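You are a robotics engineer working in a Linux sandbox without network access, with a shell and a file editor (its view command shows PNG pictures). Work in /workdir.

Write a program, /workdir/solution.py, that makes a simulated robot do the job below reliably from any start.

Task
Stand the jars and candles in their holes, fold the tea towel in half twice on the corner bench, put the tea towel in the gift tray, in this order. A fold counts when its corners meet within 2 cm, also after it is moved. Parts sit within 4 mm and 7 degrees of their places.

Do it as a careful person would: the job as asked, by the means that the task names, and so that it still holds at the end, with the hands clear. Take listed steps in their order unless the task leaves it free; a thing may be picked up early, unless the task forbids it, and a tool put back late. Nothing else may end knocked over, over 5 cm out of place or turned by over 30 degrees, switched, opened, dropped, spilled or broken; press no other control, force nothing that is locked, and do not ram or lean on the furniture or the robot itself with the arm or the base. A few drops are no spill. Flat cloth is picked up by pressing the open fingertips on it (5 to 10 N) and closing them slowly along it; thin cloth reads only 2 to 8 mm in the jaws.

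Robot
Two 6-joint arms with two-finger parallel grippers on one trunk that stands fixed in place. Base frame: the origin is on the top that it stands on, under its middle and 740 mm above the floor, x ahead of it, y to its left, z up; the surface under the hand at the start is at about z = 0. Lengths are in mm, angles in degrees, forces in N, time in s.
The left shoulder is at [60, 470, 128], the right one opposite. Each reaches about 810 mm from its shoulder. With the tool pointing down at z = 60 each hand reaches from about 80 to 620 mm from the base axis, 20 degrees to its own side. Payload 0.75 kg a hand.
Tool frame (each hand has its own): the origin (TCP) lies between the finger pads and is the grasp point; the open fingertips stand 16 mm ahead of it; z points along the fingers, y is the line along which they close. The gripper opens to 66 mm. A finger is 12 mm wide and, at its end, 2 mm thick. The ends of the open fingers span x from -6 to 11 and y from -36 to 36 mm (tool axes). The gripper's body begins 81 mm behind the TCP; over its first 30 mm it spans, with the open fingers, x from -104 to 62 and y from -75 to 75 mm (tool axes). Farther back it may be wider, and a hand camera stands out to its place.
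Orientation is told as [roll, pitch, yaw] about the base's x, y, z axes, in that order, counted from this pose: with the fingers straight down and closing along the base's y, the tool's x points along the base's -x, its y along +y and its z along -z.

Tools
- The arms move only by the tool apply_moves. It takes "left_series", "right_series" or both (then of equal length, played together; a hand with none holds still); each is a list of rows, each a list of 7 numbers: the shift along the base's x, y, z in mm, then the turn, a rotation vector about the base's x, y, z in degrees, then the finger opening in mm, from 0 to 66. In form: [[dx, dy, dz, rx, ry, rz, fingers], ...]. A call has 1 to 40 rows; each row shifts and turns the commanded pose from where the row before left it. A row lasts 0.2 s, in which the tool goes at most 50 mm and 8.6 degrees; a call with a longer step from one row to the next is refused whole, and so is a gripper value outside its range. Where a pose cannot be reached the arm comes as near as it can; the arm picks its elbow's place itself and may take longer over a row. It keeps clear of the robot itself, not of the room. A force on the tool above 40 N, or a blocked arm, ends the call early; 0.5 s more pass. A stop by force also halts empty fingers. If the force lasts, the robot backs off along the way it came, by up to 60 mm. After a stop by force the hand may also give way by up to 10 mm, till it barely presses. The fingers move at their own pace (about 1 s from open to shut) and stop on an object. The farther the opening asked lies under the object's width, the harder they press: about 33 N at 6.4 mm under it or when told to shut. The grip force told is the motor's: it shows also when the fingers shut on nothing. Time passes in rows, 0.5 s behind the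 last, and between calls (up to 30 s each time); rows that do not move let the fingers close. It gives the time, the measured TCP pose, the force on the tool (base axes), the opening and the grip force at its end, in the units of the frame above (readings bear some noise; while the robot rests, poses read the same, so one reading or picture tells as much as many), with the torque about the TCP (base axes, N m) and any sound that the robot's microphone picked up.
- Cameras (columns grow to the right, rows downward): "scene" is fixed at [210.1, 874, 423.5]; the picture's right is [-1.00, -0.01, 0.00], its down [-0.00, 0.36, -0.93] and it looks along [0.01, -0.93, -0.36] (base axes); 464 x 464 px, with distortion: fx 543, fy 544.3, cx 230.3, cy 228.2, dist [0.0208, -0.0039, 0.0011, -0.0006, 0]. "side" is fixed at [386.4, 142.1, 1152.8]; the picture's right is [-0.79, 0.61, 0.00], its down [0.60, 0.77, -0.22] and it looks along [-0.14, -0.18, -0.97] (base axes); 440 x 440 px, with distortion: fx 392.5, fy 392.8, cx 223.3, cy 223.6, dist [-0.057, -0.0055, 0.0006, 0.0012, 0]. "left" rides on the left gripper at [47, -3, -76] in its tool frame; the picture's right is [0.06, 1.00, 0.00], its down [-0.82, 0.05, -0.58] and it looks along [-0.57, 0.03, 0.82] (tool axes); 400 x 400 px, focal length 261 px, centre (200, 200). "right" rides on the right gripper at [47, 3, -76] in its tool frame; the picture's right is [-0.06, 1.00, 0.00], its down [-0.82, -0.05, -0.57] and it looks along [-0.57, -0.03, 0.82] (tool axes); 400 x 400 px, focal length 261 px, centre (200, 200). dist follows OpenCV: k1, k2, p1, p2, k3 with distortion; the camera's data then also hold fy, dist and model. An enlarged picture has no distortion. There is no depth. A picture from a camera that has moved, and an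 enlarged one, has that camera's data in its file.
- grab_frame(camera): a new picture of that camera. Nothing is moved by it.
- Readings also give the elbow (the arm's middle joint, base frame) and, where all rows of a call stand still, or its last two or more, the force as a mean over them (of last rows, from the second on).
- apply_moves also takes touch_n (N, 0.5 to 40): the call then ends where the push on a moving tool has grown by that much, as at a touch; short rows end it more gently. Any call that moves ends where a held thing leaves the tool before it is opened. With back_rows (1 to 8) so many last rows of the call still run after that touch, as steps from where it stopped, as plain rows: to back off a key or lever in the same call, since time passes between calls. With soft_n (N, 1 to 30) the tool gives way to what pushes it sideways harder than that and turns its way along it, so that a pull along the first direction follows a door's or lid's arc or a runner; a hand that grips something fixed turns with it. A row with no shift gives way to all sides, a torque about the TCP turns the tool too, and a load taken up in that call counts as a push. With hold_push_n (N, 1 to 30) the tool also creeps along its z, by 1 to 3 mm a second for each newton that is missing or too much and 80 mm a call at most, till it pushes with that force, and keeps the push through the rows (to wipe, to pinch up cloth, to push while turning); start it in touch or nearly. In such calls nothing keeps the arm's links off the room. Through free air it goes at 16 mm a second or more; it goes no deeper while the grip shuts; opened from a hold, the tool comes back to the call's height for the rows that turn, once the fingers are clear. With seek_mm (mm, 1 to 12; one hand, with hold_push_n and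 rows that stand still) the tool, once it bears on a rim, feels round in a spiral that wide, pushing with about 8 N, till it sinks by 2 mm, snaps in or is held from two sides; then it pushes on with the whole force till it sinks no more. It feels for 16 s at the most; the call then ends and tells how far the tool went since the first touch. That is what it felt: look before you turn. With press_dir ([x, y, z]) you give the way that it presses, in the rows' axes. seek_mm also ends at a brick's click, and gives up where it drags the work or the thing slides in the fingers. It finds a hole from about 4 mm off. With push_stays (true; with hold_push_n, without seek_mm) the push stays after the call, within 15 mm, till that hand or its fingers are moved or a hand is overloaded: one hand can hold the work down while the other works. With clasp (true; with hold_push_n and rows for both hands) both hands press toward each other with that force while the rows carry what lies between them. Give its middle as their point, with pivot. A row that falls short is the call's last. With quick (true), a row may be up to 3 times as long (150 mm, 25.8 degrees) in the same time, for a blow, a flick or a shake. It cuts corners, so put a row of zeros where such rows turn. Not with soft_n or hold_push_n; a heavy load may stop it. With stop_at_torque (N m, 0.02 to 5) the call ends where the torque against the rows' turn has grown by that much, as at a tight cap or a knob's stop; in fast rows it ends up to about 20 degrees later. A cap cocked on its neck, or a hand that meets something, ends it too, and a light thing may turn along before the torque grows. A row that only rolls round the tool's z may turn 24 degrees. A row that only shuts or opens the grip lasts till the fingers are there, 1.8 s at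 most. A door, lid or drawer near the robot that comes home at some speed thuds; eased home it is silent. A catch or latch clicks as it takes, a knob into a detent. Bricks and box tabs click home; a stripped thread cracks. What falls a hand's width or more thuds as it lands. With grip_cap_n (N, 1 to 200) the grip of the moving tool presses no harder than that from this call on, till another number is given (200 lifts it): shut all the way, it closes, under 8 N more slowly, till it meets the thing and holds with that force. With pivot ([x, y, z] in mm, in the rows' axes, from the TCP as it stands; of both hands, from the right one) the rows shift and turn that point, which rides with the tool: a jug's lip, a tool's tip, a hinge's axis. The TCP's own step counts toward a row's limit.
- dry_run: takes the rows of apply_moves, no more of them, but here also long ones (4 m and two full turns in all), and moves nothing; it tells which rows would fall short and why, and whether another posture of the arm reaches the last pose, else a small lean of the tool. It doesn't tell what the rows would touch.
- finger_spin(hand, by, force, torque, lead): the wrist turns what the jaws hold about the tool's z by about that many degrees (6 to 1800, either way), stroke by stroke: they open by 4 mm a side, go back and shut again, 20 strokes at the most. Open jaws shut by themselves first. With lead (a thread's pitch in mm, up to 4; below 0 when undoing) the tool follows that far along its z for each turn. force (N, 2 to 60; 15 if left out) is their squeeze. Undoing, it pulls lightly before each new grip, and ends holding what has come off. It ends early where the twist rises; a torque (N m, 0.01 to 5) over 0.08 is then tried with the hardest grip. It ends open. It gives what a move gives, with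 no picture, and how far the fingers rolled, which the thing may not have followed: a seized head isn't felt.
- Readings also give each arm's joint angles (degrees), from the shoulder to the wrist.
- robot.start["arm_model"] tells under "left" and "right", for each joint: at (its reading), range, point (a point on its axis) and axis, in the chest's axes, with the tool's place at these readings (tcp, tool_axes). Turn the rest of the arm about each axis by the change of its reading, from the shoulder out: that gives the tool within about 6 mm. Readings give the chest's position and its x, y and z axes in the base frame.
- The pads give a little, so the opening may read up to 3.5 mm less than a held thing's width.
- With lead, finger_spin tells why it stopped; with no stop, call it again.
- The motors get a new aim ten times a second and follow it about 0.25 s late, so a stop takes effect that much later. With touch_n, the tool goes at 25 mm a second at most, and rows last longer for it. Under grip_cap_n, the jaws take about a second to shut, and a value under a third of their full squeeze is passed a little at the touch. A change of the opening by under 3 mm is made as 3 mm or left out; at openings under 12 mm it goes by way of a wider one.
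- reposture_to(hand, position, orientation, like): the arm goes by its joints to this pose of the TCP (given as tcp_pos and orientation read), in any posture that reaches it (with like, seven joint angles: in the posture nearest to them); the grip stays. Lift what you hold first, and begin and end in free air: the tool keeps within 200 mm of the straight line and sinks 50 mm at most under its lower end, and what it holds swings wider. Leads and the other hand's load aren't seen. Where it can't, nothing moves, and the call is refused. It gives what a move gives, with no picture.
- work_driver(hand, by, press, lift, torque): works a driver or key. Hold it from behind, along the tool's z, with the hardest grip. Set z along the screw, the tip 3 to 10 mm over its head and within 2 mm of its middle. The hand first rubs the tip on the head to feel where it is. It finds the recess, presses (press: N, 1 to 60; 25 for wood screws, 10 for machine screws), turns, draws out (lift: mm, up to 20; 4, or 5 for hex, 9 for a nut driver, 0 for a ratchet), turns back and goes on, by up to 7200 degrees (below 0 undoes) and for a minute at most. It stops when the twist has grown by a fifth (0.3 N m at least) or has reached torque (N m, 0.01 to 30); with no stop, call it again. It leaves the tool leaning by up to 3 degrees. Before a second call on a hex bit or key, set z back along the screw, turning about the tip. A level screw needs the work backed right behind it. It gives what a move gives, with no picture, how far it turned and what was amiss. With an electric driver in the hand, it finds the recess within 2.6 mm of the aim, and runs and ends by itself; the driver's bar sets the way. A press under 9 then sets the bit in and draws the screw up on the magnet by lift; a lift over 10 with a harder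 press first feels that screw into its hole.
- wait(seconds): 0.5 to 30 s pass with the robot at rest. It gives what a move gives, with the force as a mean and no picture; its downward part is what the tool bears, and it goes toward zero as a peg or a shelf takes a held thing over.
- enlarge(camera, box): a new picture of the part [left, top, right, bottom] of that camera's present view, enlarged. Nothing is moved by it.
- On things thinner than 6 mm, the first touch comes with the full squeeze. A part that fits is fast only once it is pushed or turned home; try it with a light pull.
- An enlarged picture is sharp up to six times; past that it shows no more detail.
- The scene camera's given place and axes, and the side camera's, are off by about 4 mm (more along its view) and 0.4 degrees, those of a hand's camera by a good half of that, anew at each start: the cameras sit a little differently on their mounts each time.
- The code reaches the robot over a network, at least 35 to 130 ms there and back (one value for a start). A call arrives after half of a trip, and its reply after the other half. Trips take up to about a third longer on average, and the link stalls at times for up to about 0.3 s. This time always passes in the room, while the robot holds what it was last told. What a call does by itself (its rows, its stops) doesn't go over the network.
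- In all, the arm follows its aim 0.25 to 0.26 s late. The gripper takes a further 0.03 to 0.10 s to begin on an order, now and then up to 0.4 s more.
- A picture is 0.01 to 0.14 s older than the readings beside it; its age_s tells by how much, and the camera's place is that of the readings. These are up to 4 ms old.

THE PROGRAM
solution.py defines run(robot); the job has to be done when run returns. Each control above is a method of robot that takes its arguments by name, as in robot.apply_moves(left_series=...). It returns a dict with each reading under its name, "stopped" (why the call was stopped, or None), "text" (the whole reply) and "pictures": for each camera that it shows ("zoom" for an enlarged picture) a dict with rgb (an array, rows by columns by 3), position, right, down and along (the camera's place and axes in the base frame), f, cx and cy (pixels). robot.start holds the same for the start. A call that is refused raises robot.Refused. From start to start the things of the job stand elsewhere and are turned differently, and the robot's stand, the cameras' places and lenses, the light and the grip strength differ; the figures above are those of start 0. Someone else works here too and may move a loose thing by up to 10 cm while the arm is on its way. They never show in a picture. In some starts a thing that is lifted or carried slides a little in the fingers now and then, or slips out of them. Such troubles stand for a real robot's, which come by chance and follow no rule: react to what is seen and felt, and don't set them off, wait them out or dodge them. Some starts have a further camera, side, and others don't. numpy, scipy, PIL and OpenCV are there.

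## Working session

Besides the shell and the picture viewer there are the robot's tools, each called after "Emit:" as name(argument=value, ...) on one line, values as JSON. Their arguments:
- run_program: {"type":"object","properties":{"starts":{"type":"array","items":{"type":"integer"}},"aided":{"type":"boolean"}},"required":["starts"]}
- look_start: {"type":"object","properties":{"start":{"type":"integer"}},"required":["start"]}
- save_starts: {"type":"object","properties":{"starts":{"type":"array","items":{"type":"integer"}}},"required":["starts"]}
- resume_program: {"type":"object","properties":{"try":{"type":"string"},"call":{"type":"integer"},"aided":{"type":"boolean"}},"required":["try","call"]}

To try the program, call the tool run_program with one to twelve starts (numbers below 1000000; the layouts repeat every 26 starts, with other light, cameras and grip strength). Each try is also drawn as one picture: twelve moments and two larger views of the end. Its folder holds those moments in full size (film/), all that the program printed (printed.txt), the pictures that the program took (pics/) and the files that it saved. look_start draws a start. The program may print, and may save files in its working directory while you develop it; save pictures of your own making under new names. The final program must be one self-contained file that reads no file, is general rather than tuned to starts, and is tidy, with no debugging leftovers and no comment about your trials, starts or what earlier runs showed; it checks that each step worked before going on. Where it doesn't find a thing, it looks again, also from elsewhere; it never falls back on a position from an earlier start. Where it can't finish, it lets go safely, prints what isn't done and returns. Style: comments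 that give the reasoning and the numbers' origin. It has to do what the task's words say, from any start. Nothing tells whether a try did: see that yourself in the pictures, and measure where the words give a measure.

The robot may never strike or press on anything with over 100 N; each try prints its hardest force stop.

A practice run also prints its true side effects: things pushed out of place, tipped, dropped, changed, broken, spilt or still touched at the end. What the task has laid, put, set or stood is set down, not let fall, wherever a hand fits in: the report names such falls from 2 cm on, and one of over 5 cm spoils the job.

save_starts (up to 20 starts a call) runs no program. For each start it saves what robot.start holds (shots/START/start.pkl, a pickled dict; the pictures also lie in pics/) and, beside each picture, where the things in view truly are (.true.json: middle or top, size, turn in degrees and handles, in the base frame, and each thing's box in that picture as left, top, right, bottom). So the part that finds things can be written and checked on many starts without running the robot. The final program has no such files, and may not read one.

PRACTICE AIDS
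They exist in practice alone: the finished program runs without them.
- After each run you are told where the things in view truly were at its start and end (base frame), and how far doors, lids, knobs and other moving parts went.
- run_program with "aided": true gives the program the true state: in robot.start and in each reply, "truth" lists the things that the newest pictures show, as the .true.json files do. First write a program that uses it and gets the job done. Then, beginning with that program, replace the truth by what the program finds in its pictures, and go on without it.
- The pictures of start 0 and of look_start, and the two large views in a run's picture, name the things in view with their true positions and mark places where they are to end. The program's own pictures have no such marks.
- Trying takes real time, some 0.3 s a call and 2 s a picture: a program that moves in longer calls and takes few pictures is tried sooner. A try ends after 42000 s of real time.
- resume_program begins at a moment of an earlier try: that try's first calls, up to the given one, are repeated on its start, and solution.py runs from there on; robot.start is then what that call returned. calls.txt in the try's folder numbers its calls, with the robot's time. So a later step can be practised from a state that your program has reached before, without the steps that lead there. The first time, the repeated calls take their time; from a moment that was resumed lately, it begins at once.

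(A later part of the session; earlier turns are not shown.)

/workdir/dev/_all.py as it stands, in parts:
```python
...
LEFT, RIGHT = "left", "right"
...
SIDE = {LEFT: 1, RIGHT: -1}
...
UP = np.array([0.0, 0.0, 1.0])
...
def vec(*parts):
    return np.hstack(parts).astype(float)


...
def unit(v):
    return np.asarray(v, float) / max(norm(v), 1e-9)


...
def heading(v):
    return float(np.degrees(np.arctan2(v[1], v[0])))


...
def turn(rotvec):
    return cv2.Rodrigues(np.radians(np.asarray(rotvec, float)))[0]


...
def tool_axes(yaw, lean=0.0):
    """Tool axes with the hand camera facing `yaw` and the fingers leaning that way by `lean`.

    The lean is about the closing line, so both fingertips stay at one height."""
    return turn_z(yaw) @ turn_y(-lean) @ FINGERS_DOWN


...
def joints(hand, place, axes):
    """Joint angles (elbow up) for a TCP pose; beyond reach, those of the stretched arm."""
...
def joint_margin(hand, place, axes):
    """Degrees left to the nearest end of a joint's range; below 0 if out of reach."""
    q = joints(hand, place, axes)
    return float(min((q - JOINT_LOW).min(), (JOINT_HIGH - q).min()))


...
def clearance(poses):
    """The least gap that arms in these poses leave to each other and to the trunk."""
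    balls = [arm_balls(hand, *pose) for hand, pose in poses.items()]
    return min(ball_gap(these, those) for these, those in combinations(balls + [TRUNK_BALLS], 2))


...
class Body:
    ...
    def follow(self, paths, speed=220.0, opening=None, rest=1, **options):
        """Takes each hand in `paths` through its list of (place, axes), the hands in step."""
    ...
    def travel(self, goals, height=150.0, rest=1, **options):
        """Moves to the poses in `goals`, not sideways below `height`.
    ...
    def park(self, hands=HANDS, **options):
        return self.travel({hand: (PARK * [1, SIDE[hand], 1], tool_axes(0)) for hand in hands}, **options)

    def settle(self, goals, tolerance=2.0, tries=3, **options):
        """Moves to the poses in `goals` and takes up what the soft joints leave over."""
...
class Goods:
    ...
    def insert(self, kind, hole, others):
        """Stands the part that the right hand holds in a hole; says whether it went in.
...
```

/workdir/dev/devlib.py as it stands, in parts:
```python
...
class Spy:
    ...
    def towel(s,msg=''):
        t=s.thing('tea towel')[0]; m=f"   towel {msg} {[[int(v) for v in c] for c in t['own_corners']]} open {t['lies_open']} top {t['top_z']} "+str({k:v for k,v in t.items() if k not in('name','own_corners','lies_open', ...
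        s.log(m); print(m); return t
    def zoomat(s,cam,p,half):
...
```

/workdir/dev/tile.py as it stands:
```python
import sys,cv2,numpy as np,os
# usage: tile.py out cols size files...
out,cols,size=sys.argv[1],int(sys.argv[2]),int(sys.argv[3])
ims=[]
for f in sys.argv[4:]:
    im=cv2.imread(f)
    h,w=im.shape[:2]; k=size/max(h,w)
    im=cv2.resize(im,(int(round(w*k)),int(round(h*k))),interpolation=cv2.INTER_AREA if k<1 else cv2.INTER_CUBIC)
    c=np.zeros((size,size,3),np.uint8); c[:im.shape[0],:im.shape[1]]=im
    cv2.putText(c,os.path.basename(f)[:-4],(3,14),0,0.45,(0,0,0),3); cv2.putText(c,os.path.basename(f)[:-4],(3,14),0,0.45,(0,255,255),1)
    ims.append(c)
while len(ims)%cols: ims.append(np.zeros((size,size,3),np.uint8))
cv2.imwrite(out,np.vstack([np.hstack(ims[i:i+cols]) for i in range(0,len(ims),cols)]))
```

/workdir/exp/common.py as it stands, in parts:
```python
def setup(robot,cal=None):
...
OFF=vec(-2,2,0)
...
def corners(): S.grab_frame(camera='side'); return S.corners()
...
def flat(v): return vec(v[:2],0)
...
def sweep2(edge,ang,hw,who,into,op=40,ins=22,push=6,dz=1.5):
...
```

```bash
cd /workdir && cat src/45_eyes.py src/50_survey.py dev/devlib.py dev/off.py dev/build.py dev/z.sh dev/t42.py
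```

```text
# ---------------------------------------------------------------- the hand cameras

CAMERA_PLACE = {LEFT: vec(47, -3, -76), RIGHT: vec(47, 3, -76)}
# The middle of what the open fingers leave clear in a hand camera's picture, in tool axes.
CLEAR_VIEW = unit(vec(-0.38, 0, 0.92))


def looking_at(hand, eye, target, facing):
    """The tool pose with the camera at `eye` and `target` in clear view, its far side toward `facing`."""
    axes = tool_axes(facing)
    now, wanted = axes @ CLEAR_VIEW, unit(target - eye)
    axes = turn(unit(np.cross(now, wanted)) * np.degrees(np.arccos(np.clip(now @ wanted, -1, 1)))) @ axes
    return eye - axes @ CAMERA_PLACE[hand], axes


class Eyes:
    """Takes the hand cameras' pictures, and keeps the tray and the arms' errors up to date by them."""

    def __init__(self, body):
        self.body, self.robot = body, body.robot
        self.survey = Survey(body)
        self.mount, self.room, self.tint = {}, {}, dict.fromkeys(HANDS)
        for hand in HANDS:
            shot = self.robot.start["pictures"][hand]
            told = Rotation.from_matrix(np.array([shot["right"], shot["down"], shot["along"]]).T).as_matrix()
            self.mount[hand] = [CAMERA_PLACE[hand].copy(), body.arm[hand].read_axes.T @ told]
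            picture = self.picture(hand, shot)
            self.measure_mount(picture)
            clear = np.pad(~picture.fingers(66), 1)
            self.room[hand] = (ndimage.distance_transform_edt(clear) - ndimage.distance_transform_edt(~clear))[1:-1, 1:-1]

    @property
    def tray(self):
        return self.survey.tray

    def measure_mount(self, picture):
        offset, share = camera_offset(picture)
        if share > 0.7:
            self.mount[picture.hand][0] += offset
        return share > 0.7

    def lens(self, hand, tool, shot):
        (place, axes), (mount_place, mount_axes) = tool, self.mount[hand]
        return Lens(place + axes @ mount_place, axes @ mount_axes, shot["f"], vec(shot["cx"], shot["cy"]))

    def picture(self, hand, shot):
        arm = self.body.arm[hand]
        picture = Picture(hand, shot["rgb"], self.lens(hand, arm.pose, shot), arm.pose, arm.opening, self.tint[hand])
        picture.shot, picture.read_pose = shot, (arm.read_place, arm.read_axes)
        return picture

    def refresh(self, picture):
        picture.tool = self.body.arm[picture.hand].bias.true_pose(*picture.read_pose)
        picture.lens = self.lens(picture.hand, picture.tool, picture.shot)

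    def look(self, hand, points=None, margin=0.0):
        """A new picture; with `points`, enlarged to hold them and `margin` mm around them."""
        if points is not None:
            shot = self.robot.start["pictures"][hand]
            size = shot["rgb"].shape[0]
            lens = self.lens(hand, self.body.arm[hand].pose, shot)
            around = np.reshape(points, (-1, 1, 3)) + margin * raised(circle(8), 0)
            pixels = np.clip(np.nan_to_num(lens.pixels(around.reshape(-1, 3))), 0, size)
            low, high = pixels.min(0), pixels.max(0)
            side = int(np.clip((high - low).max(), size / 5, size))
            left, top = np.clip((low + high - side) / 2, 0, size - side).astype(int).tolist()
            if side < 0.9 * size:
                reply = self.robot.enlarge(camera=hand, box=[left, top, left + side, top + side])
                return self.picture(hand, reply["pictures"]["zoom"])
        return self.picture(hand, self.robot.grab_frame(camera=hand)["pictures"][hand])

    def room_in_view(self, hand, pose, points):
        """How many pixels the worst of `points` would lie clear of the open fingers and the picture's rim."""
        lens = self.lens(hand, pose, self.robot.start["pictures"][hand])
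        return sample(self.room[hand], lens.pixels(np.array(points)), -300.0).min()

    def look_at_tray(self, hand):
        corners = TRAY_HALF * [[1, 1], [1, -1], [-1, -1], [-1, 1]]
        return self.look(hand, self.tray.to_base(corners, TRAY_TOP), 40)

    def track_tray(self, picture, least=60):
        """Learns from a picture that shows the tray where it is expected; says whether it did."""
        spread = np.sqrt(np.diag(self.survey.doubt(picture)))
        fit = lambda start: fit_tray(picture, self.tray, 3 * spread + [1, 1, 1, 5, 5, 5], (12, 9, 6, 4, 2.5), start)
        best = fit(np.zeros(6))
        if best[3] < 0.9:
            best = max(best, fit(self.aim_at_tray(picture, self.tray)), key=lambda result: result[2])
        change, information, count, share = best
        if count < least or share < 0.62 or self.survey.surprise(picture, change, information) > 40:
            return False
        self.survey.learn(picture, change, information)
        self.refresh(picture)
        return True

    @staticmethod
    def aim_at_tray(picture, tray):
        """The camera's turn that best lays the tray's outline over the wood in the picture."""
        own = Plan(-TRAY_HALF + 4, TRAY_HALF, 10.0).xy.reshape(-1, 2)
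        points = tray.to_base(own, TRAY_TOP)
        rim, outward = box_sides(0, TRAY_HALF, 20)
        around = tray.to_base(rim + 14 * outward, TRAY_TOP / 2)
        wood = blur(1.0 * picture.wood - picture.bench, 1.5)

        def score(turned):
            lens = picture.lens.moved(vec(picture.lens.axes @ turned, 0, 0, 0))
            return sample(wood, lens.pixels(points)).sum() - 2 * sample(wood, lens.pixels(around)).sum()

        best = np.zeros(3)
        for step, count in ((2.0, 4), (0.7, 2)):
            steps = step * np.arange(-count, count + 1)
            best = max((best + (a, b, c) for a in steps for b in steps for c in (-1.5 * step, 0, 1.5 * step)), key=score)
        return vec(picture.lens.axes @ best, 0, 0, 0)

    def find_tray(self, picture):
        """Looks for the tray anywhere in the picture; says whether it was found."""
        fits = []
        for pose in search_tray(picture):
            _, _, count, share = fit = fit_tray(picture, Tray(pose), [3, 3, 3, 25, 25, 12], (12, 9, 6, 4, 2.5))
            if count > 90 and share > 0.68:
                fits.append((count * share ** 2, pose, fit))
        if not fits:
            return False
        _, pose, (change, information, _, _) = max(fits, key=lambda entry: entry[0])
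        self.survey.restart_tray(pose)
        self.survey.learn(picture, change, information)
        self.refresh(picture)
        return True


# ---------------------------------------------------------------- finding the tray and the arms' errors

# Places of the camera, and rolls of the wrist, from which each hand looks at the tray. They
# spread over the postures in which the hand will work.
SURVEY_VIEWS = {
    RIGHT: [((330, -330, 300), 80), ((250, -230, 260), 0), ((330, -200, 300), -80), ((240, -120, 300), -130)],
    LEFT: [((300, 180, 330), -100), ((380, 60, 300), -50), ((270, 30, 220), 0), ((380, 60, 300), 60),
           ((280, 160, 300), 110)]}
OVERVIEWS = [((270, -330, 380), 0), ((250, -200, 380), 0), ((270, -450, 380), 0), ((330, -300, 330), -40)]


def view_pose(hand, eye, target, roll):
    """The reachable way of looking at `target` from near `eye` with the wrist nearest to `roll`."""
    for pull in (0, 0.15, 0.3, 0.5):
        nearer = eye + pull * vec((target - eye)[:2], 0)
        poses = [looking_at(hand, nearer, target, facing) for facing in range(0, 360, 10)]
        poses = [pose for pose in poses if joint_margin(hand, *pose) > 3]
        if poses:
            return min(poses, key=lambda pose: abs(joints(hand, *pose)[5] - roll))
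    return None


def locate_tray(body, eyes):
    for place, yaw in OVERVIEWS:
        body.travel({RIGHT: (vec(place), tool_axes(yaw))}, opening=66)
        picture = eyes.look(RIGHT)
        if eyes.tint[RIGHT] is None:
            eyes.tint[RIGHT] = picture.tint
        if eyes.find_tray(picture):
            return
    raise Trouble("the gift tray is not to be seen")


def survey_arms(body, eyes):
    body.park([LEFT], opening=66)
    eyes.tint[LEFT] = eyes.look(LEFT).tint
    locate_tray(body, eyes)
    for hand in (RIGHT, LEFT):
        for eye, roll in SURVEY_VIEWS[hand]:
            pose = view_pose(hand, vec(eye), vec(eyes.tray.pose[:2], TRAY_TOP), roll)
            if pose is not None:
                body.travel({hand: pose})
                eyes.track_tray(eyes.look_at_tray(hand))
        body.park([hand])
# development wrapper: logs calls, truth and pictures
import pickle, json, cv2, numpy as np, time, os
np.set_printoptions(precision=1,suppress=True,linewidth=200)
class Spy:
    def __init__(s,robot,savepics=False):
        s._r=robot; s.start=robot.start; s.Refused=robot.Refused; s.truth=robot.start.get('truth'); s.n=0; s.np=0
        s.f=open('log.txt','w',buffering=1); s.clock=robot.start.get('clock',0); s.last=robot.start; s.savepics=savepics; s.tag=''
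    def log(s,*a): print(*a,file=s.f)
    def __getattr__(s,name):
        fn=getattr(s._r,name)
        def call(**kw):
            s.n+=1
            try: r=fn(**kw)
            except s.Refused as e:
                s.log(f'#{s.n} {name} REFUSED {e}'); raise
            s.truth=r.get('truth',s.truth)
            if 'clock' in r:
                s.clock=r['clock']; s.last=r
                with open('moves.pkl','ab') as f: pickle.dump((name,kw,{k:v for k,v in r.items() if k not in('pictures','text','truth')}),f)
                o={k:(len(v) if k.endswith('series') else v) for k,v in kw.items()}
                hs=[h for h in('left','right') if h+'_series' in kw] or ['left','right']
                s.log(f'#{s.n} t={s.clock} {name[:5]}',' '.join(f'{k[:6]}={v}' for k,v in o.items()),' | '.join(f"{h[0]} {r[h+'_tcp_pos']} {r[h+'_orientation']} F{r[h+'_wrist_force']} o{r[h+'_opening']} g{r[h+'_grasp_force']}" for h in hs))
                extra=[l for l in r['text'].split('\n') if not l.startswith(('clock','left_','right_','chest','left joints','right joints'))]
                if extra: s.log('   TEXT',extra)
            if r.get('pictures'):
                s.np+=1; p=list(r['pictures'].values())[0]
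                s.log(f'#{s.n} pic {s.np} {kw} {s.tag}')
                pickle.dump(dict(pic={k:v for k,v in p.items() if k!='rgb'},kw=kw,tag=s.tag,call=s.n,last={k:v for k,v in s.last.items() if k not in('pictures','text','truth','arm_model')},truth=s.truth),open(f'p{s.np:03d}.pkl','wb'))
                cv2.imwrite(f'p{s.np:03d}.png',p['rgb'][:,:,::-1])
            return r
        return call
    def thing(s,name): return [t for t in s.truth if t['name']==name]
    def corners(s): return np.array(s.thing('tea towel')[0]['own_corners'])
    def towel(s,msg=''):
        t=s.thing('tea towel')[0]; m=f"   towel {msg} {[[int(v) for v in c] for c in t['own_corners']]} open {t['lies_open']} top {t['top_z']} "+str({k:v for k,v in t.items() if k not in('name','own_corners','lies_open','top_z','corners','box','centre')} or '')
        s.log(m); print(m); return t
    def zoomat(s,cam,p,half):
        c=s.start['pictures'].get(cam) if cam in('scene','side') else None
        if c is None:
            c=s.grab_frame(camera=cam)['pictures'][cam]
            if cam in ('scene','side'): s.start['pictures'][cam]=c
        q=np.array([c['right'],c['down'],c['along']])@(np.array(p)-c['position']); u=c['f']*q[:2]/q[2]+[c['cx'],c['cy']]; r=c['f']*half/q[2]
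        W=c['rgb'].shape[0]; r=min(r,W/2-1); u=np.clip(u,r,W-r)
        return s.enlarge(camera=cam,box=[int(v) for v in(u[0]-r,u[1]-r,u[0]+r,u[1]+r)])
import sys,pickle,glob,json; sys.path.insert(0,'/workdir/dev')
import numpy as np
_src=''.join(open(p).read() for p in sorted(glob.glob('/workdir/src/*.py')))
exec(compile(_src,'/workdir/dev/_all.py','exec')); open('/workdir/dev/_all.py','w').write(_src)
np.set_printoptions(precision=2,suppress=True,linewidth=200)
def ori2R(o): return Rotation.from_euler('xyz',o,degrees=True).as_matrix()@FINGERS_DOWN
def rawpic(h,p,last,rgb=None,tint=None):
    ax=Rotation.from_matrix(np.array([p['right'],p['down'],p['along']]).T).as_matrix()
    return Picture(h,p['rgb'] if rgb is None else rgb,Lens(vec(p['position']),ax,p['f'],vec(p['cx'],p['cy'])),(vec(last[h+'_tcp_pos']),ori2R(last[h+'_orientation'])),last[h+'_opening'],tint)
def shot(s): return pickle.load(open(f'/workdir/shots/{s}/start.pkl','rb'))
def truth(s): return json.load(open(f'/workdir/shots/{s}/pics/000_scene.true.json'))['things']
class FakeRobot:
    def __init__(s,start): s.start=start
def mkeyes(st):
    b=Body(FakeRobot(shot(st%26) if isinstance(st,int) else st)); return b,Eyes(b)
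def kept(run,n):
    d=pickle.load(open(f'/workdir/runs/{run}/k{n:03d}.pkl','rb')); rgb=cv2.imread(f'/workdir/runs/{run}/p{n:03d}.png')[:,:,::-1]
    p=Picture(d['hand'],rgb,Lens(*d['lens']),d['tool'],d['opening'],d['tint']); p.truth=d['truth']; return p
def towel_truth(p): return np.array([t for t in p.truth if t['name']=='tea towel'][0]['own_corners'])
def plan_rgb(p,plan,z=2): return np.clip(plan.draw(p.lens,p.rgb,z),0,255).astype(np.uint8)[:,:,::-1].copy()
def moves(run):
    f=open(f'/workdir/runs/{run}/moves.pkl','rb'); o=[]
    while True:
        try: o.append(pickle.load(f))
        except EOFError: return o
def jac(h,q):
    fr,el,wr,tcp=links(h,q); s=-SIDE[h]
    ax=[s*fr[0][:,2],fr[1][:,1],fr[2][:,1],s*fr[3][:,2],fr[4][:,1],s*fr[5][:,2]]; pv=[SHOULDER[h]]*2+[el]+[wr]*3
    return np.array([vec(np.cross(a,tcp-p)/1000,a) for a,p in zip(ax,pv)]).T
import sys,glob
# build.py [exp.py]: concatenates src parts (+ an experiment / the dev wrapper) into solution.py
parts=sorted(glob.glob('/workdir/src/*.py'))
txt=''.join(open(p).read() for p in parts)
for a in sys.argv[1:]:
    txt+="\n\nimport sys; sys.path.insert(0,'/workdir/dev')\nfrom devlib import *\n"+open(a).read()
open('/workdir/solution.py','w').write(txt)
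compile(txt,'solution.py','exec')
#!/bin/bash
# z.sh cols size [pattern] : montage of the newest run's zoomed pictures
d=$(ls -d /workdir/runs/* | tail -1); tail -1 $d/calls.txt; grep -h TEXT $d/log.txt | grep -v "stops so far: [0-9]*, the hardest at [0-9]* N'\]" | cut -c1-200 | head -4
python3 /workdir/dev/tile.py /workdir/viz/a.png ${1:-3} ${2:-420} $(grep " pic " $d/log.txt | grep -E "${3:-box}" | awk '{printf "'$d'/p%03d.png\n",$3}')
import sys; sys.path.insert(0,'/workdir/dev')
from off import *
import re
def tagged(run,tag):
    return [int(l.split()[2]) for l in open(f'/workdir/runs/{run}/log.txt') if ' pic ' in l and l.rstrip().endswith(tag) and 'side' not in l]
if __name__=='__main__':
  ims=[]
  for s in (1,3,5,7,8,10,12,15,16,17,19,24):
    run=f'074_start{s}'; n=tagged(run,'top')[0]; p=kept(run,n); C=towel_truth(p); m=C.mean(0)
    plan=Plan(m[:2]-190,m[:2]+190,1.0); im=plan_rgb(p,plan)
    for i,c in enumerate(C): q=plan.cell(c).astype(int); cv2.circle(im,tuple(q.tolist()),3,(255,0,0),1); cv2.putText(im,str(i),tuple((q+4).tolist()),0,.5,(255,0,0),1)
    im=np.ascontiguousarray(im[::-1]); cv2.putText(im,str(s),(4,16),0,.6,(0,255,255),2); ims.append(im[:380,:380])
  cv2.imwrite('/workdir/viz/a.png',np.vstack([np.hstack(ims[i:i+4]) for i in (0,4,8)]))
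```

```bash
cd /workdir; cat exp/h2.py; ls runs | tail -40 | tr '\n' ' '
```

```text
def tent(h,edge,into,depth=12,op=48,to=16,lean=0,z=None):
    A=tool_axes(heading(into),lean); p=flat(edge)-OFF-(5+5)*into
    down({h:(p,A)},op,height=80); b.fingers([h],[op]*2,hold_push_n=2)
    for k in range(3):
        left=depth-((tip(h)-(flat(edge)-OFF))@into+5)
        if left<2: break
        b.shift({h:left*into},rows=5,hold_push_n=2)
    print('in',depth-left,tip(h)); z(); b.fingers([h],[op]*2,hold_push_n=8)
    b.fingers([h],list(range(op-4,to-1,-4)),hold_push_n=8); z(); b.move(h,b.arm[h].place+45*UP); z()
def run(robot):
    setup(robot,'010_start2')
    C=corners(); near,far=flat(C[1]),flat(C[3]); n=unit(far-near); d=np.cross(UP,n); F=(near+far)/2
    tent(LEFT,F,-d,z=lambda:S.zoomat('scene',F+10*UP,65)); snap(F-90*d,190); gaps()
050_start2 051_start2 052_start2 053_start2 054_start2 055_start2 056_start2 057_start2 058_start2 059_start2 060_start2 061_start2 062_start2 063_start2 064_start2 065_start2 066_start2 067_start2 068_start2 069_start2 070_start2 071_start2 072_start2 073_start2 074_start1 074_start10 074_start12 074_start15 074_start16 074_start17 074_start19 074_start24 074_start3 074_start5 074_start7 074_start8 075_start2 076_start2 077_start2 078_start2 
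```

```bash
cd /workdir && cat exp/f3.py | head -30; cat exp/f6.py; cat > /tmp/k1.py <<'E'
import sys; sys.path.insert(0,'/workdir/dev')
from off import *
def rail(h,p,roll,lean,op,flip=0):
    A=turn(roll*vec(0,1,0))@tool_axes(-90*SIDE[h]+flip,lean*(1 if not flip else -1)); lo=-np.sign(A[2,1]) if op else 0
    return p-A@vec(3.7,lo*(op/2+1),16),A
for xn in (165,200):
 for yK in (-100,-40,40):
  for r in (-40,-55):
    s=''
    for lean in (15,25,35):
        PR=rail(RIGHT,vec(xn+25,yK+18,45),0,30,0)
        P=[rail(LEFT,vec(xn+28,yK+y,3),r,lean,60) for y in (65,175)]
        s+=' | lean %d m %d %d clr %d'%(lean,*[joint_margin(LEFT,*p) for p in P],clearance({LEFT:P[0],RIGHT:PR}))+' trunk %d'%clearance({LEFT:P[0]})
    print(xn,yK,r,s, joints(LEFT,*P[0]).astype(int))
E
python3 /tmp/k1.py
```

```text
def run(robot):
    setup(robot,'010_start2')
    C=corners(); near,far=flat(C[0]),flat(C[3]); n=unit(far-near); d=np.cross(UP,n); hw=83; who={LEFT:(1,0,0),RIGHT:(-1,0,0)}; a=heading(d); print(C,n,d)
    sweep2(near-(14+hw)*d,a,hw,who,n); z=lambda p:S.zoomat('scene',p,100); z(tip(LEFT)+20*UP)
    m=(near+far)/2-(14+hw)*d-OFF
    for s,zz,r in ((-90,45,-10),(-45,85,-5),(0,100,0),(45,88,10),(85,52,20),(108,14,30)):
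        holdgo([(m+s*n+zz*UP,a,r)],hw,who,speed=100)
        if s in (-45,0,45,108): z(m+90*d+50*UP); S.towel()
    b.fingers(HANDS,[30]); holdgo([(m+135*n+16*UP,a,30),(m+150*n+70*UP,a,0)],hw,who,speed=60); z(m+90*d+50*UP); gaps(); snap(m+40*n,170)
def stow(edge,into,length,bay,back,z,h=RIGHT,ins=30,op=30,elev=55):
    side=min((90,-90),key=lambda k:abs(wrap(heading(into)+k-heading(edge-SHOULDER[h])+20)))
    def P(q,zz,r=0,t=back):
        for lean in (0,10,20,30,40):
            A=turn(r*np.cross(UP,t))@tool_axes(heading(t)+side,lean*np.sign(toward(heading(t)+side)@(q-SHOULDER[h]))); out=(flat(q)+zz*UP-A@TIP,A)
            if joint_margin(h,*out)>2: break
        return out
    an=edge+150*into-30*np.cross(into,UP); down({LEFT:(an,tool_axes(-60,20))},0,z=7); b.fingers([LEFT],[0]*3,hold_push_n=4)
    g=edge-OFF; upv=np.sin(np.radians(elev))*into+np.cos(np.radians(elev))*UP; Q=lambda a,zz:P(g+a*into+flat(upv)*(op/2+2),zz+upv[2]*(op/2+2),elev-90,into)
    b.travel({h:Q(-15,50)},opening=op,height=100); b.follow({h:[Q(-15,12)]},speed=100); b.follow({h:[Q(-15,-1)]},speed=40,bearing=True)
    b.fingers([h],[op]*2,hold_push_n=3,press_dir=[0,0,-1]); b.shift({h:(ins+15)*into},rows=8,hold_push_n=3,press_dir=[0,0,-1]); S.zoomat('side',tip(h),90)
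    b.follow({h:[Q(ins,4)]},speed=60,rest=0,bearing=True)
    b.apply({h:[vec(-upv*op/6,0,0,0,op*k/3).tolist() for k in (2,1,0)]+[[0]*7]},bearing=True); print('scoop',R.opening,tip(h)); up([LEFT],60); b.park([LEFT]); z(tip(h))
    hang=length-ins; p=flat(tip(h))
    b.follow({h:[P(p+15*into,35,-30,into),P(p+.5*hang*into,.8*hang,-15,into),P(p+.8*hang*into,hang+15,0,into),P(p+.8*hang*into,hang+70,0,into)]},speed=100); z(tip(h)-hang/2*UP); S.towel(); print(R.opening)
    end=flat(bay)-OFF+back*(length/2)
    b.follow({h:[P(end-15*back,hang+70)]},speed=150,rest=4); S.towel()
    for s,zz,r in ((.15,1.05,0),(.3,.85,-10),(.6,.55,-20),(.85,.25,-30),(1,.08,-30)):
        b.follow({h:[P(end-s*hang*back,6+zz*hang,r)]},speed=90)
        if s in (.3,.85): z(bay); S.towel()
    b.fingers([h],[24]); b.follow({h:[P(end-(hang+12)*back,32,-30),P(end-(hang+35)*back,90,-20)]},speed=60); z(bay); gaps(); snap(bay,190)
def run(robot):
    setup(robot,'010_start2'); n=unit(vec(1,-.12,0)); d=np.cross(UP,n); C=corners(); gaps(); z=lambda p:S.zoomat('scene',p,120)
    c=flat(C[2]+C[3])/2; stow(c-195*d-72*n,d,195,vec(262,-320,0),toward(106),z)
165 -100 -40  | lean 15 m 27 28 clr -46 trunk 29 | lean 25 m 24 20 clr -19 trunk 28 | lean 35 m 15 -4 clr 7 trunk 31 [ 83  24 111 -92  27  61]
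165 -100 -55  | lean 15 m 22 21 clr -18 trunk -18 | lean 25 m 23 15 clr -2 trunk -2 | lean 35 m 6 -5 clr 17 trunk 17 [  89   28  112 -103   43   67]
165 -40 -40  | lean 15 m 28 25 clr -46 trunk 31 | lean 25 m 22 18 clr -19 trunk 38 | lean 35 m 4 -15 clr 7 trunk 48 [  82   16  125 -105   27   75]
165 -40 -55  | lean 15 m 21 20 clr -15 trunk 10 | lean 25 m 19 10 clr 1 trunk 11 | lean 35 m 0 -10 clr 8 trunk 8 [  89   21  126 -110   45   77]
165 40 -40  | lean 15 m 28 9 clr -46 trunk 59 | lean 25 m 20 2 clr -19 trunk 66 | lean 35 m -10 -29 clr 7 trunk 80 [  80    6  142 -120   29   90]
165 40 -55  | lean 15 m 21 8 clr -15 trunk 22 | lean 25 m 13 0 clr 1 trunk 30 | lean 35 m -8 -16 clr 23 trunk 47 [  89   12  143 -118   48   88]
200 -100 -40  | lean 15 m 32 26 clr -46 trunk 60 | lean 25 m 21 16 clr -19 trunk 63 | lean 35 m 11 -13 clr 7 trunk 66 [ 78  25 110 -95  23  60]
200 -100 -55  | lean 15 m 26 27 clr -15 trunk 5 | lean 25 m 22 9 clr 1 trunk 19 | lean 35 m 2 -13 clr 23 trunk 43 [  84   28  112 -107   39   68]
200 -40 -40  | lean 15 m 29 23 clr -46 trunk 65 | lean 25 m 18 11 clr -19 trunk 71 | lean 35 m -1 -27 clr 7 trunk 80 [  76   17  124 -111   24   76]
200 -40 -55  | lean 15 m 27 22 clr -15 trunk 30 | lean 25 m 15 2 clr 1 trunk 43 | lean 35 m -6 -20 clr 23 trunk 40 [  83   21  126 -116   41   79]
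200 40 -40  | lean 15 m 25 10 clr -46 trunk 90 | lean 25 m 16 -3 clr -19 trunk 95 | lean 35 m -20 -47 clr 7 trunk 106 [  72    7  140 -130   25   93]
200 40 -55  | lean 15 m 24 8 clr -15 trunk 53 | lean 25 m 6 -5 clr 1 trunk 58 | lean 35 m -16 -32 clr 23 trunk 71 [  80   13  143 -126   45   90]
```

```bash
cd /workdir && cat > exp/i1.py <<'E'
def rail(h,p,d,roll,lean,op=0,flip=False):
    # fingertip (the lower one if op) at p; d: along the fold line, to the left; roll<0: fingers point toward the far side
    A=turn(roll*d)@tool_axes(heading(d)+(180 if (h==LEFT)!=flip else 0),-lean if flip else lean); lo=-np.sign(A[2,1]) if op else 0
    out=(vec(p)-A@vec(3.7,lo*(op/2+1),16),A)
    if joint_margin(h,*out)<0: print('reach',h[0],p,joints(h,*out))
    return out
def run(robot):
    setup(robot,'010_start2')
    C=corners(); print(C); near,far=flat(C[1]),flat(C[2]); n=unit(far-near); d=np.cross(UP,n); c=near-OFF; K=c-192*d
    z=lambda:(S.zoomat('side',c-90*d+30*UP,150),S.zoomat('scene',c-90*d+30*UP,110))
    b.park([LEFT],opening=60)
    yaw=sweep2(K+OFF+20*d,heading(d),0,{RIGHT:(-1,0,15)},n)
    PR=rail(RIGHT,K+20*d+35*n+65*UP,d,10,35); b.follow({RIGHT:[PR]},speed=80); z(); S.towel()
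    Lp=lambda s,i,zz,op=60,r=-55:rail(LEFT,K+s*d+i*n+zz*UP,d,r,22,op,True)
    print('clear',clearance({LEFT:Lp(70,35,3),RIGHT:PR}))
    b.travel({LEFT:Lp(110,-25,50)},opening=60,height=100); b.follow({LEFT:[Lp(70,-15,14)]}); b.settle({LEFT:Lp(70,-15,3)},speed=60)
    b.follow({LEFT:[Lp(70,35,3)]},speed=60); z()
    b.follow({LEFT:[Lp(120,30,3)]},speed=60); z()
    b.follow({RIGHT:[rail(RIGHT,K+20*d+25*n+30*UP,d,0,25)],LEFT:[Lp(170,28,3)]},speed=60); z(); S.towel()
E
python3 dev/build.py exp/common.py exp/i1.py
```

```text
(no output)
```

Emit:
resume_program(try="056_start2", call=197, aided=true)

```text
start 2: the program crashed; ended at 274 s after 4 calls; force stops 0; side effects: none; picture: runs/079_start2/film.png
truly, at the start (base frame, mm): gift tray middle [317.0, -305.0, 12.0], turned -74.0 degrees; jam jar middle [256.0, 394.0, 33.0], turned -90.0 degrees; jam jar middle [330.0, 394.0, 33.0], turned -90.0 degrees; jam jar middle [404.0, 394.0, 33.0], turned -90.0 degrees; beeswax candle middle [256.0, 326.0, 41.0], turned -90.0 degrees; beeswax candle middle [352.0, 326.0, 41.0], turned -94.0 degrees; beeswax candle middle [404.0, 326.0, 41.0], turned -90.0 degrees; tea towel middle [339.0, 25.0, 21.0], its own corners [[338.0, 142.0, 2.0], [279.0, 7.0, 2.0], [370.0, -80.0, 1.0], [404.0, 107.0, 1.0]], 23% lying open; corner bench top [300.0, 28.0, 0.0], turned -90.0 degrees; gift tray top [262.0, -320.0, 6.0], turned -74.0 degrees; plywood goods board middle [330.0, 362.0, 5.0], turned -90.0 degrees
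truly, at the end (base frame, mm): gift tray middle [317.0, -305.0, 12.0], turned -74.0 degrees; jam jar middle [256.0, 394.0, 33.0], turned -90.0 degrees; jam jar middle [330.0, 394.0, 33.0], turned -90.0 degrees; jam jar middle [404.0, 394.0, 33.0], turned -90.0 degrees; beeswax candle middle [256.0, 326.0, 41.0], turned -90.0 degrees; beeswax candle middle [352.0, 326.0, 41.0], turned -94.0 degrees; beeswax candle middle [404.0, 326.0, 41.0], turned -90.0 degrees; tea towel middle [312.0, 48.0, 3.0], its own corners [[187.0, 161.0, 3.0], [191.0, 155.0, 1.0], [455.0, 113.0, 4.0], [452.0, 122.0, 1.0]], 48% lying open; corner bench top [300.0, 28.0, 0.0], turned -90.0 degrees; gift tray top [262.0, -320.0, 6.0], turned -74.0 degrees; plywood goods board middle [330.0, 362.0, 5.0], turned -90.0 degrees; green t-shirt middle [379.0, 560.0, 35.0], its own corners (two of the hem, then the upper outer ends) [[281.0, 538.0, 2.0], [371.0, 525.0, 1.0], [450.0, 489.0, 1.0], [344.0, 658.0, 1.0]], the middle of its top edge [476.0, 599.0, 8.0], 22% lying open
[[187. 161.   3.]
 [191. 155.   1.]
 [455. 113.   4.]
 [452. 122.   1.]]
Traceback (most recent call last):
  File "solution.py", line 1629, in run
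    yaw=sweep2(K+OFF+20*d,heading(d),0,{RIGHT:(-1,0,15)},n)
  File "solution.py", line 1551, in sweep2
    holdgo([(mid+18*UP,ang,r)],hw,who,speed=100); holdgo([(mid+1*UP,ang,r)],hw,who,speed=40,bearing=True)
    ~~~~~~^^^^^^^^^^^^^^^^^^^^^^^^^^^^^^^^^^^^^^
  File "solution.py", line 1502, in holdgo
    P=[hold(m,a,hw,who,r) for m,a,r in keys]; return b.follow({h:[p[h] for p in P] for h in HANDS},**k)
                                                                  ~^^^
KeyError: 'left'
```

```bash
cd /workdir && dev/z.sh 4 380
```

```text
201 274.0 s apply_movesTraceback (most recent call last):
  File "/workdir/dev/tile.py", line 13, in <module>
    cv2.imwrite(out,np.vstack([np.hstack(ims[i:i+cols]) for i in range(0,len(ims),cols)]))
                    ~~~~~~~~~^^^^^^^^^^^^^^^^^^^^^^^^^^^^^^^^^^^^^^^^^^^^^^^^^^^^^^^^^^^^
    return _nx.concatenate(arrs, 0, dtype=dtype, casting=casting)
           ~~~~~~~~~~~~~~~^^^^^^^^^^^^^^^^^^^^^^^^^^^^^^^^^^^^^^^
ValueError: need at least one array to concatenate
```

View /workdir/viz/a.png

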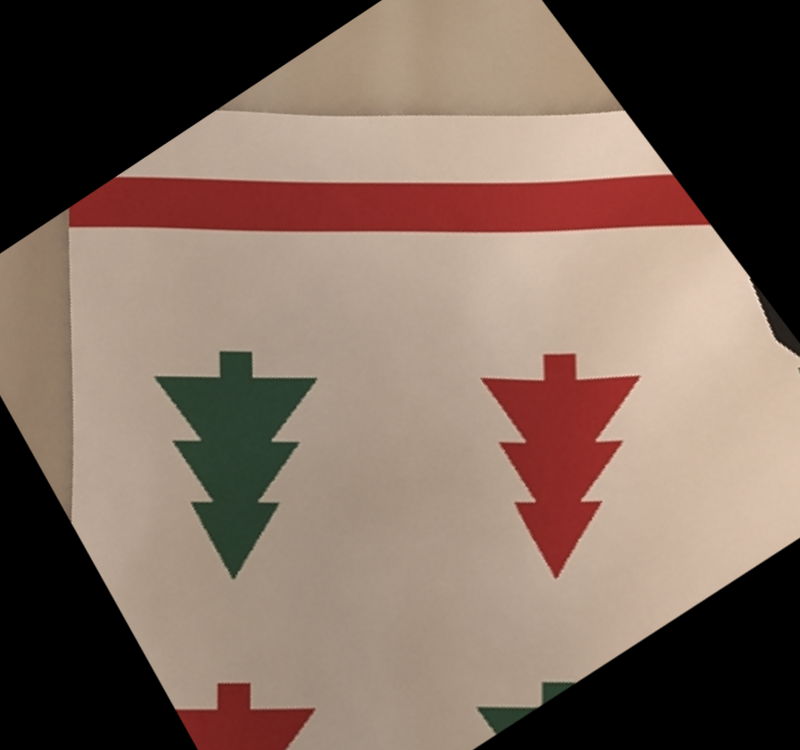

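```bash
cd /workdir && sed -i 's/P=\[hold(m,a,hw,who,r) for m,a,r in keys\]; return b.follow({h:\[p\[h\] for p in P\] for h in HANDS},\*\*k)/P=[hold(m,a,hw,who,r) for m,a,r in keys]; return b.follow({h:[p[h] for p in P] for h in who},**k)/' exp/common.py && sed -i 's/C=corners(); print(C); near,far=flat(C\[1\]),flat(C\[2\])/C=corners(); near,far=flat(C[0]),flat(C[3])/' exp/i1.py && python3 dev/build.py exp/common.py exp/i1.py
```

```text
(no output)
```

Emit:
resume_program(try="056_start2", call=197, aided=true)

```text
start 2: the program ran to its end; ended at 299 s after 25 calls; force stops 0; side effects: tea towel is still touched; picture: runs/080_start2/film.png
truly, at the start (base frame, mm): gift tray middle [317.0, -305.0, 12.0], turned -74.0 degrees; jam jar middle [256.0, 394.0, 33.0], turned -90.0 degrees; jam jar middle [330.0, 394.0, 33.0], turned -90.0 degrees; jam jar middle [404.0, 394.0, 33.0], turned -90.0 degrees; beeswax candle middle [256.0, 326.0, 41.0], turned -90.0 degrees; beeswax candle middle [352.0, 326.0, 41.0], turned -94.0 degrees; beeswax candle middle [404.0, 326.0, 41.0], turned -90.0 degrees; tea towel middle [339.0, 25.0, 21.0], its own corners [[338.0, 142.0, 2.0], [279.0, 7.0, 2.0], [370.0, -80.0, 1.0], [404.0, 107.0, 1.0]], 23% lying open; corner bench top [300.0, 28.0, 0.0], turned -90.0 degrees; gift tray top [262.0, -320.0, 6.0], turned -74.0 degrees; plywood goods board middle [330.0, 362.0, 5.0], turned -90.0 degrees
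truly, at the end (base frame, mm): gift tray middle [317.0, -305.0, 12.0], turned -74.0 degrees; jam jar middle [256.0, 394.0, 33.0], turned -90.0 degrees; jam jar middle [330.0, 394.0, 33.0], turned -90.0 degrees; jam jar middle [404.0, 394.0, 33.0], turned -90.0 degrees; beeswax candle middle [256.0, 326.0, 41.0], turned -90.0 degrees; beeswax candle middle [352.0, 326.0, 41.0], turned -94.0 degrees; beeswax candle middle [404.0, 326.0, 41.0], turned -90.0 degrees; tea towel middle [311.0, 42.0, 6.0], its own corners [[178.0, 119.0, 22.0], [197.0, 151.0, 28.0], [454.0, 113.0, 4.0], [449.0, 123.0, 1.0]], 48% lying open; corner bench top [300.0, 28.0, 0.0], turned -90.0 degrees; gift tray top [262.0, -320.0, 6.0], turned -74.0 degrees; plywood goods board middle [330.0, 362.0, 5.0], turned -90.0 degrees; green t-shirt middle [379.0, 560.0, 35.0], its own corners (two of the hem, then the upper outer ends) [[281.0, 538.0, 2.0], [371.0, 525.0, 1.0], [450.0, 489.0, 1.0], [344.0, 658.0, 1.0]], the middle of its top edge [476.0, 599.0, 8.0], 22% lying open
sweep [(1.8, array([183.4, -13.5,   5. ]))] None
   towel  [[176, 109, 2], [187, 146, 1], [454, 113, 4], [450, 123, 1]] open 0.47 top 81.0 
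clear 38.658581028155055
reach l [213.5 133.2   3. ] [  84.5    9.2  145.9 -112.7   44.6 -102.6]
   towel  [[178, 119, 22], [197, 151, 28], [454, 113, 4], [449, 123, 1]] open 0.48 top 49.0
```

```bash
cd /workdir && dev/z.sh 4 380
```

```text
222 299.1 s enlarge
```

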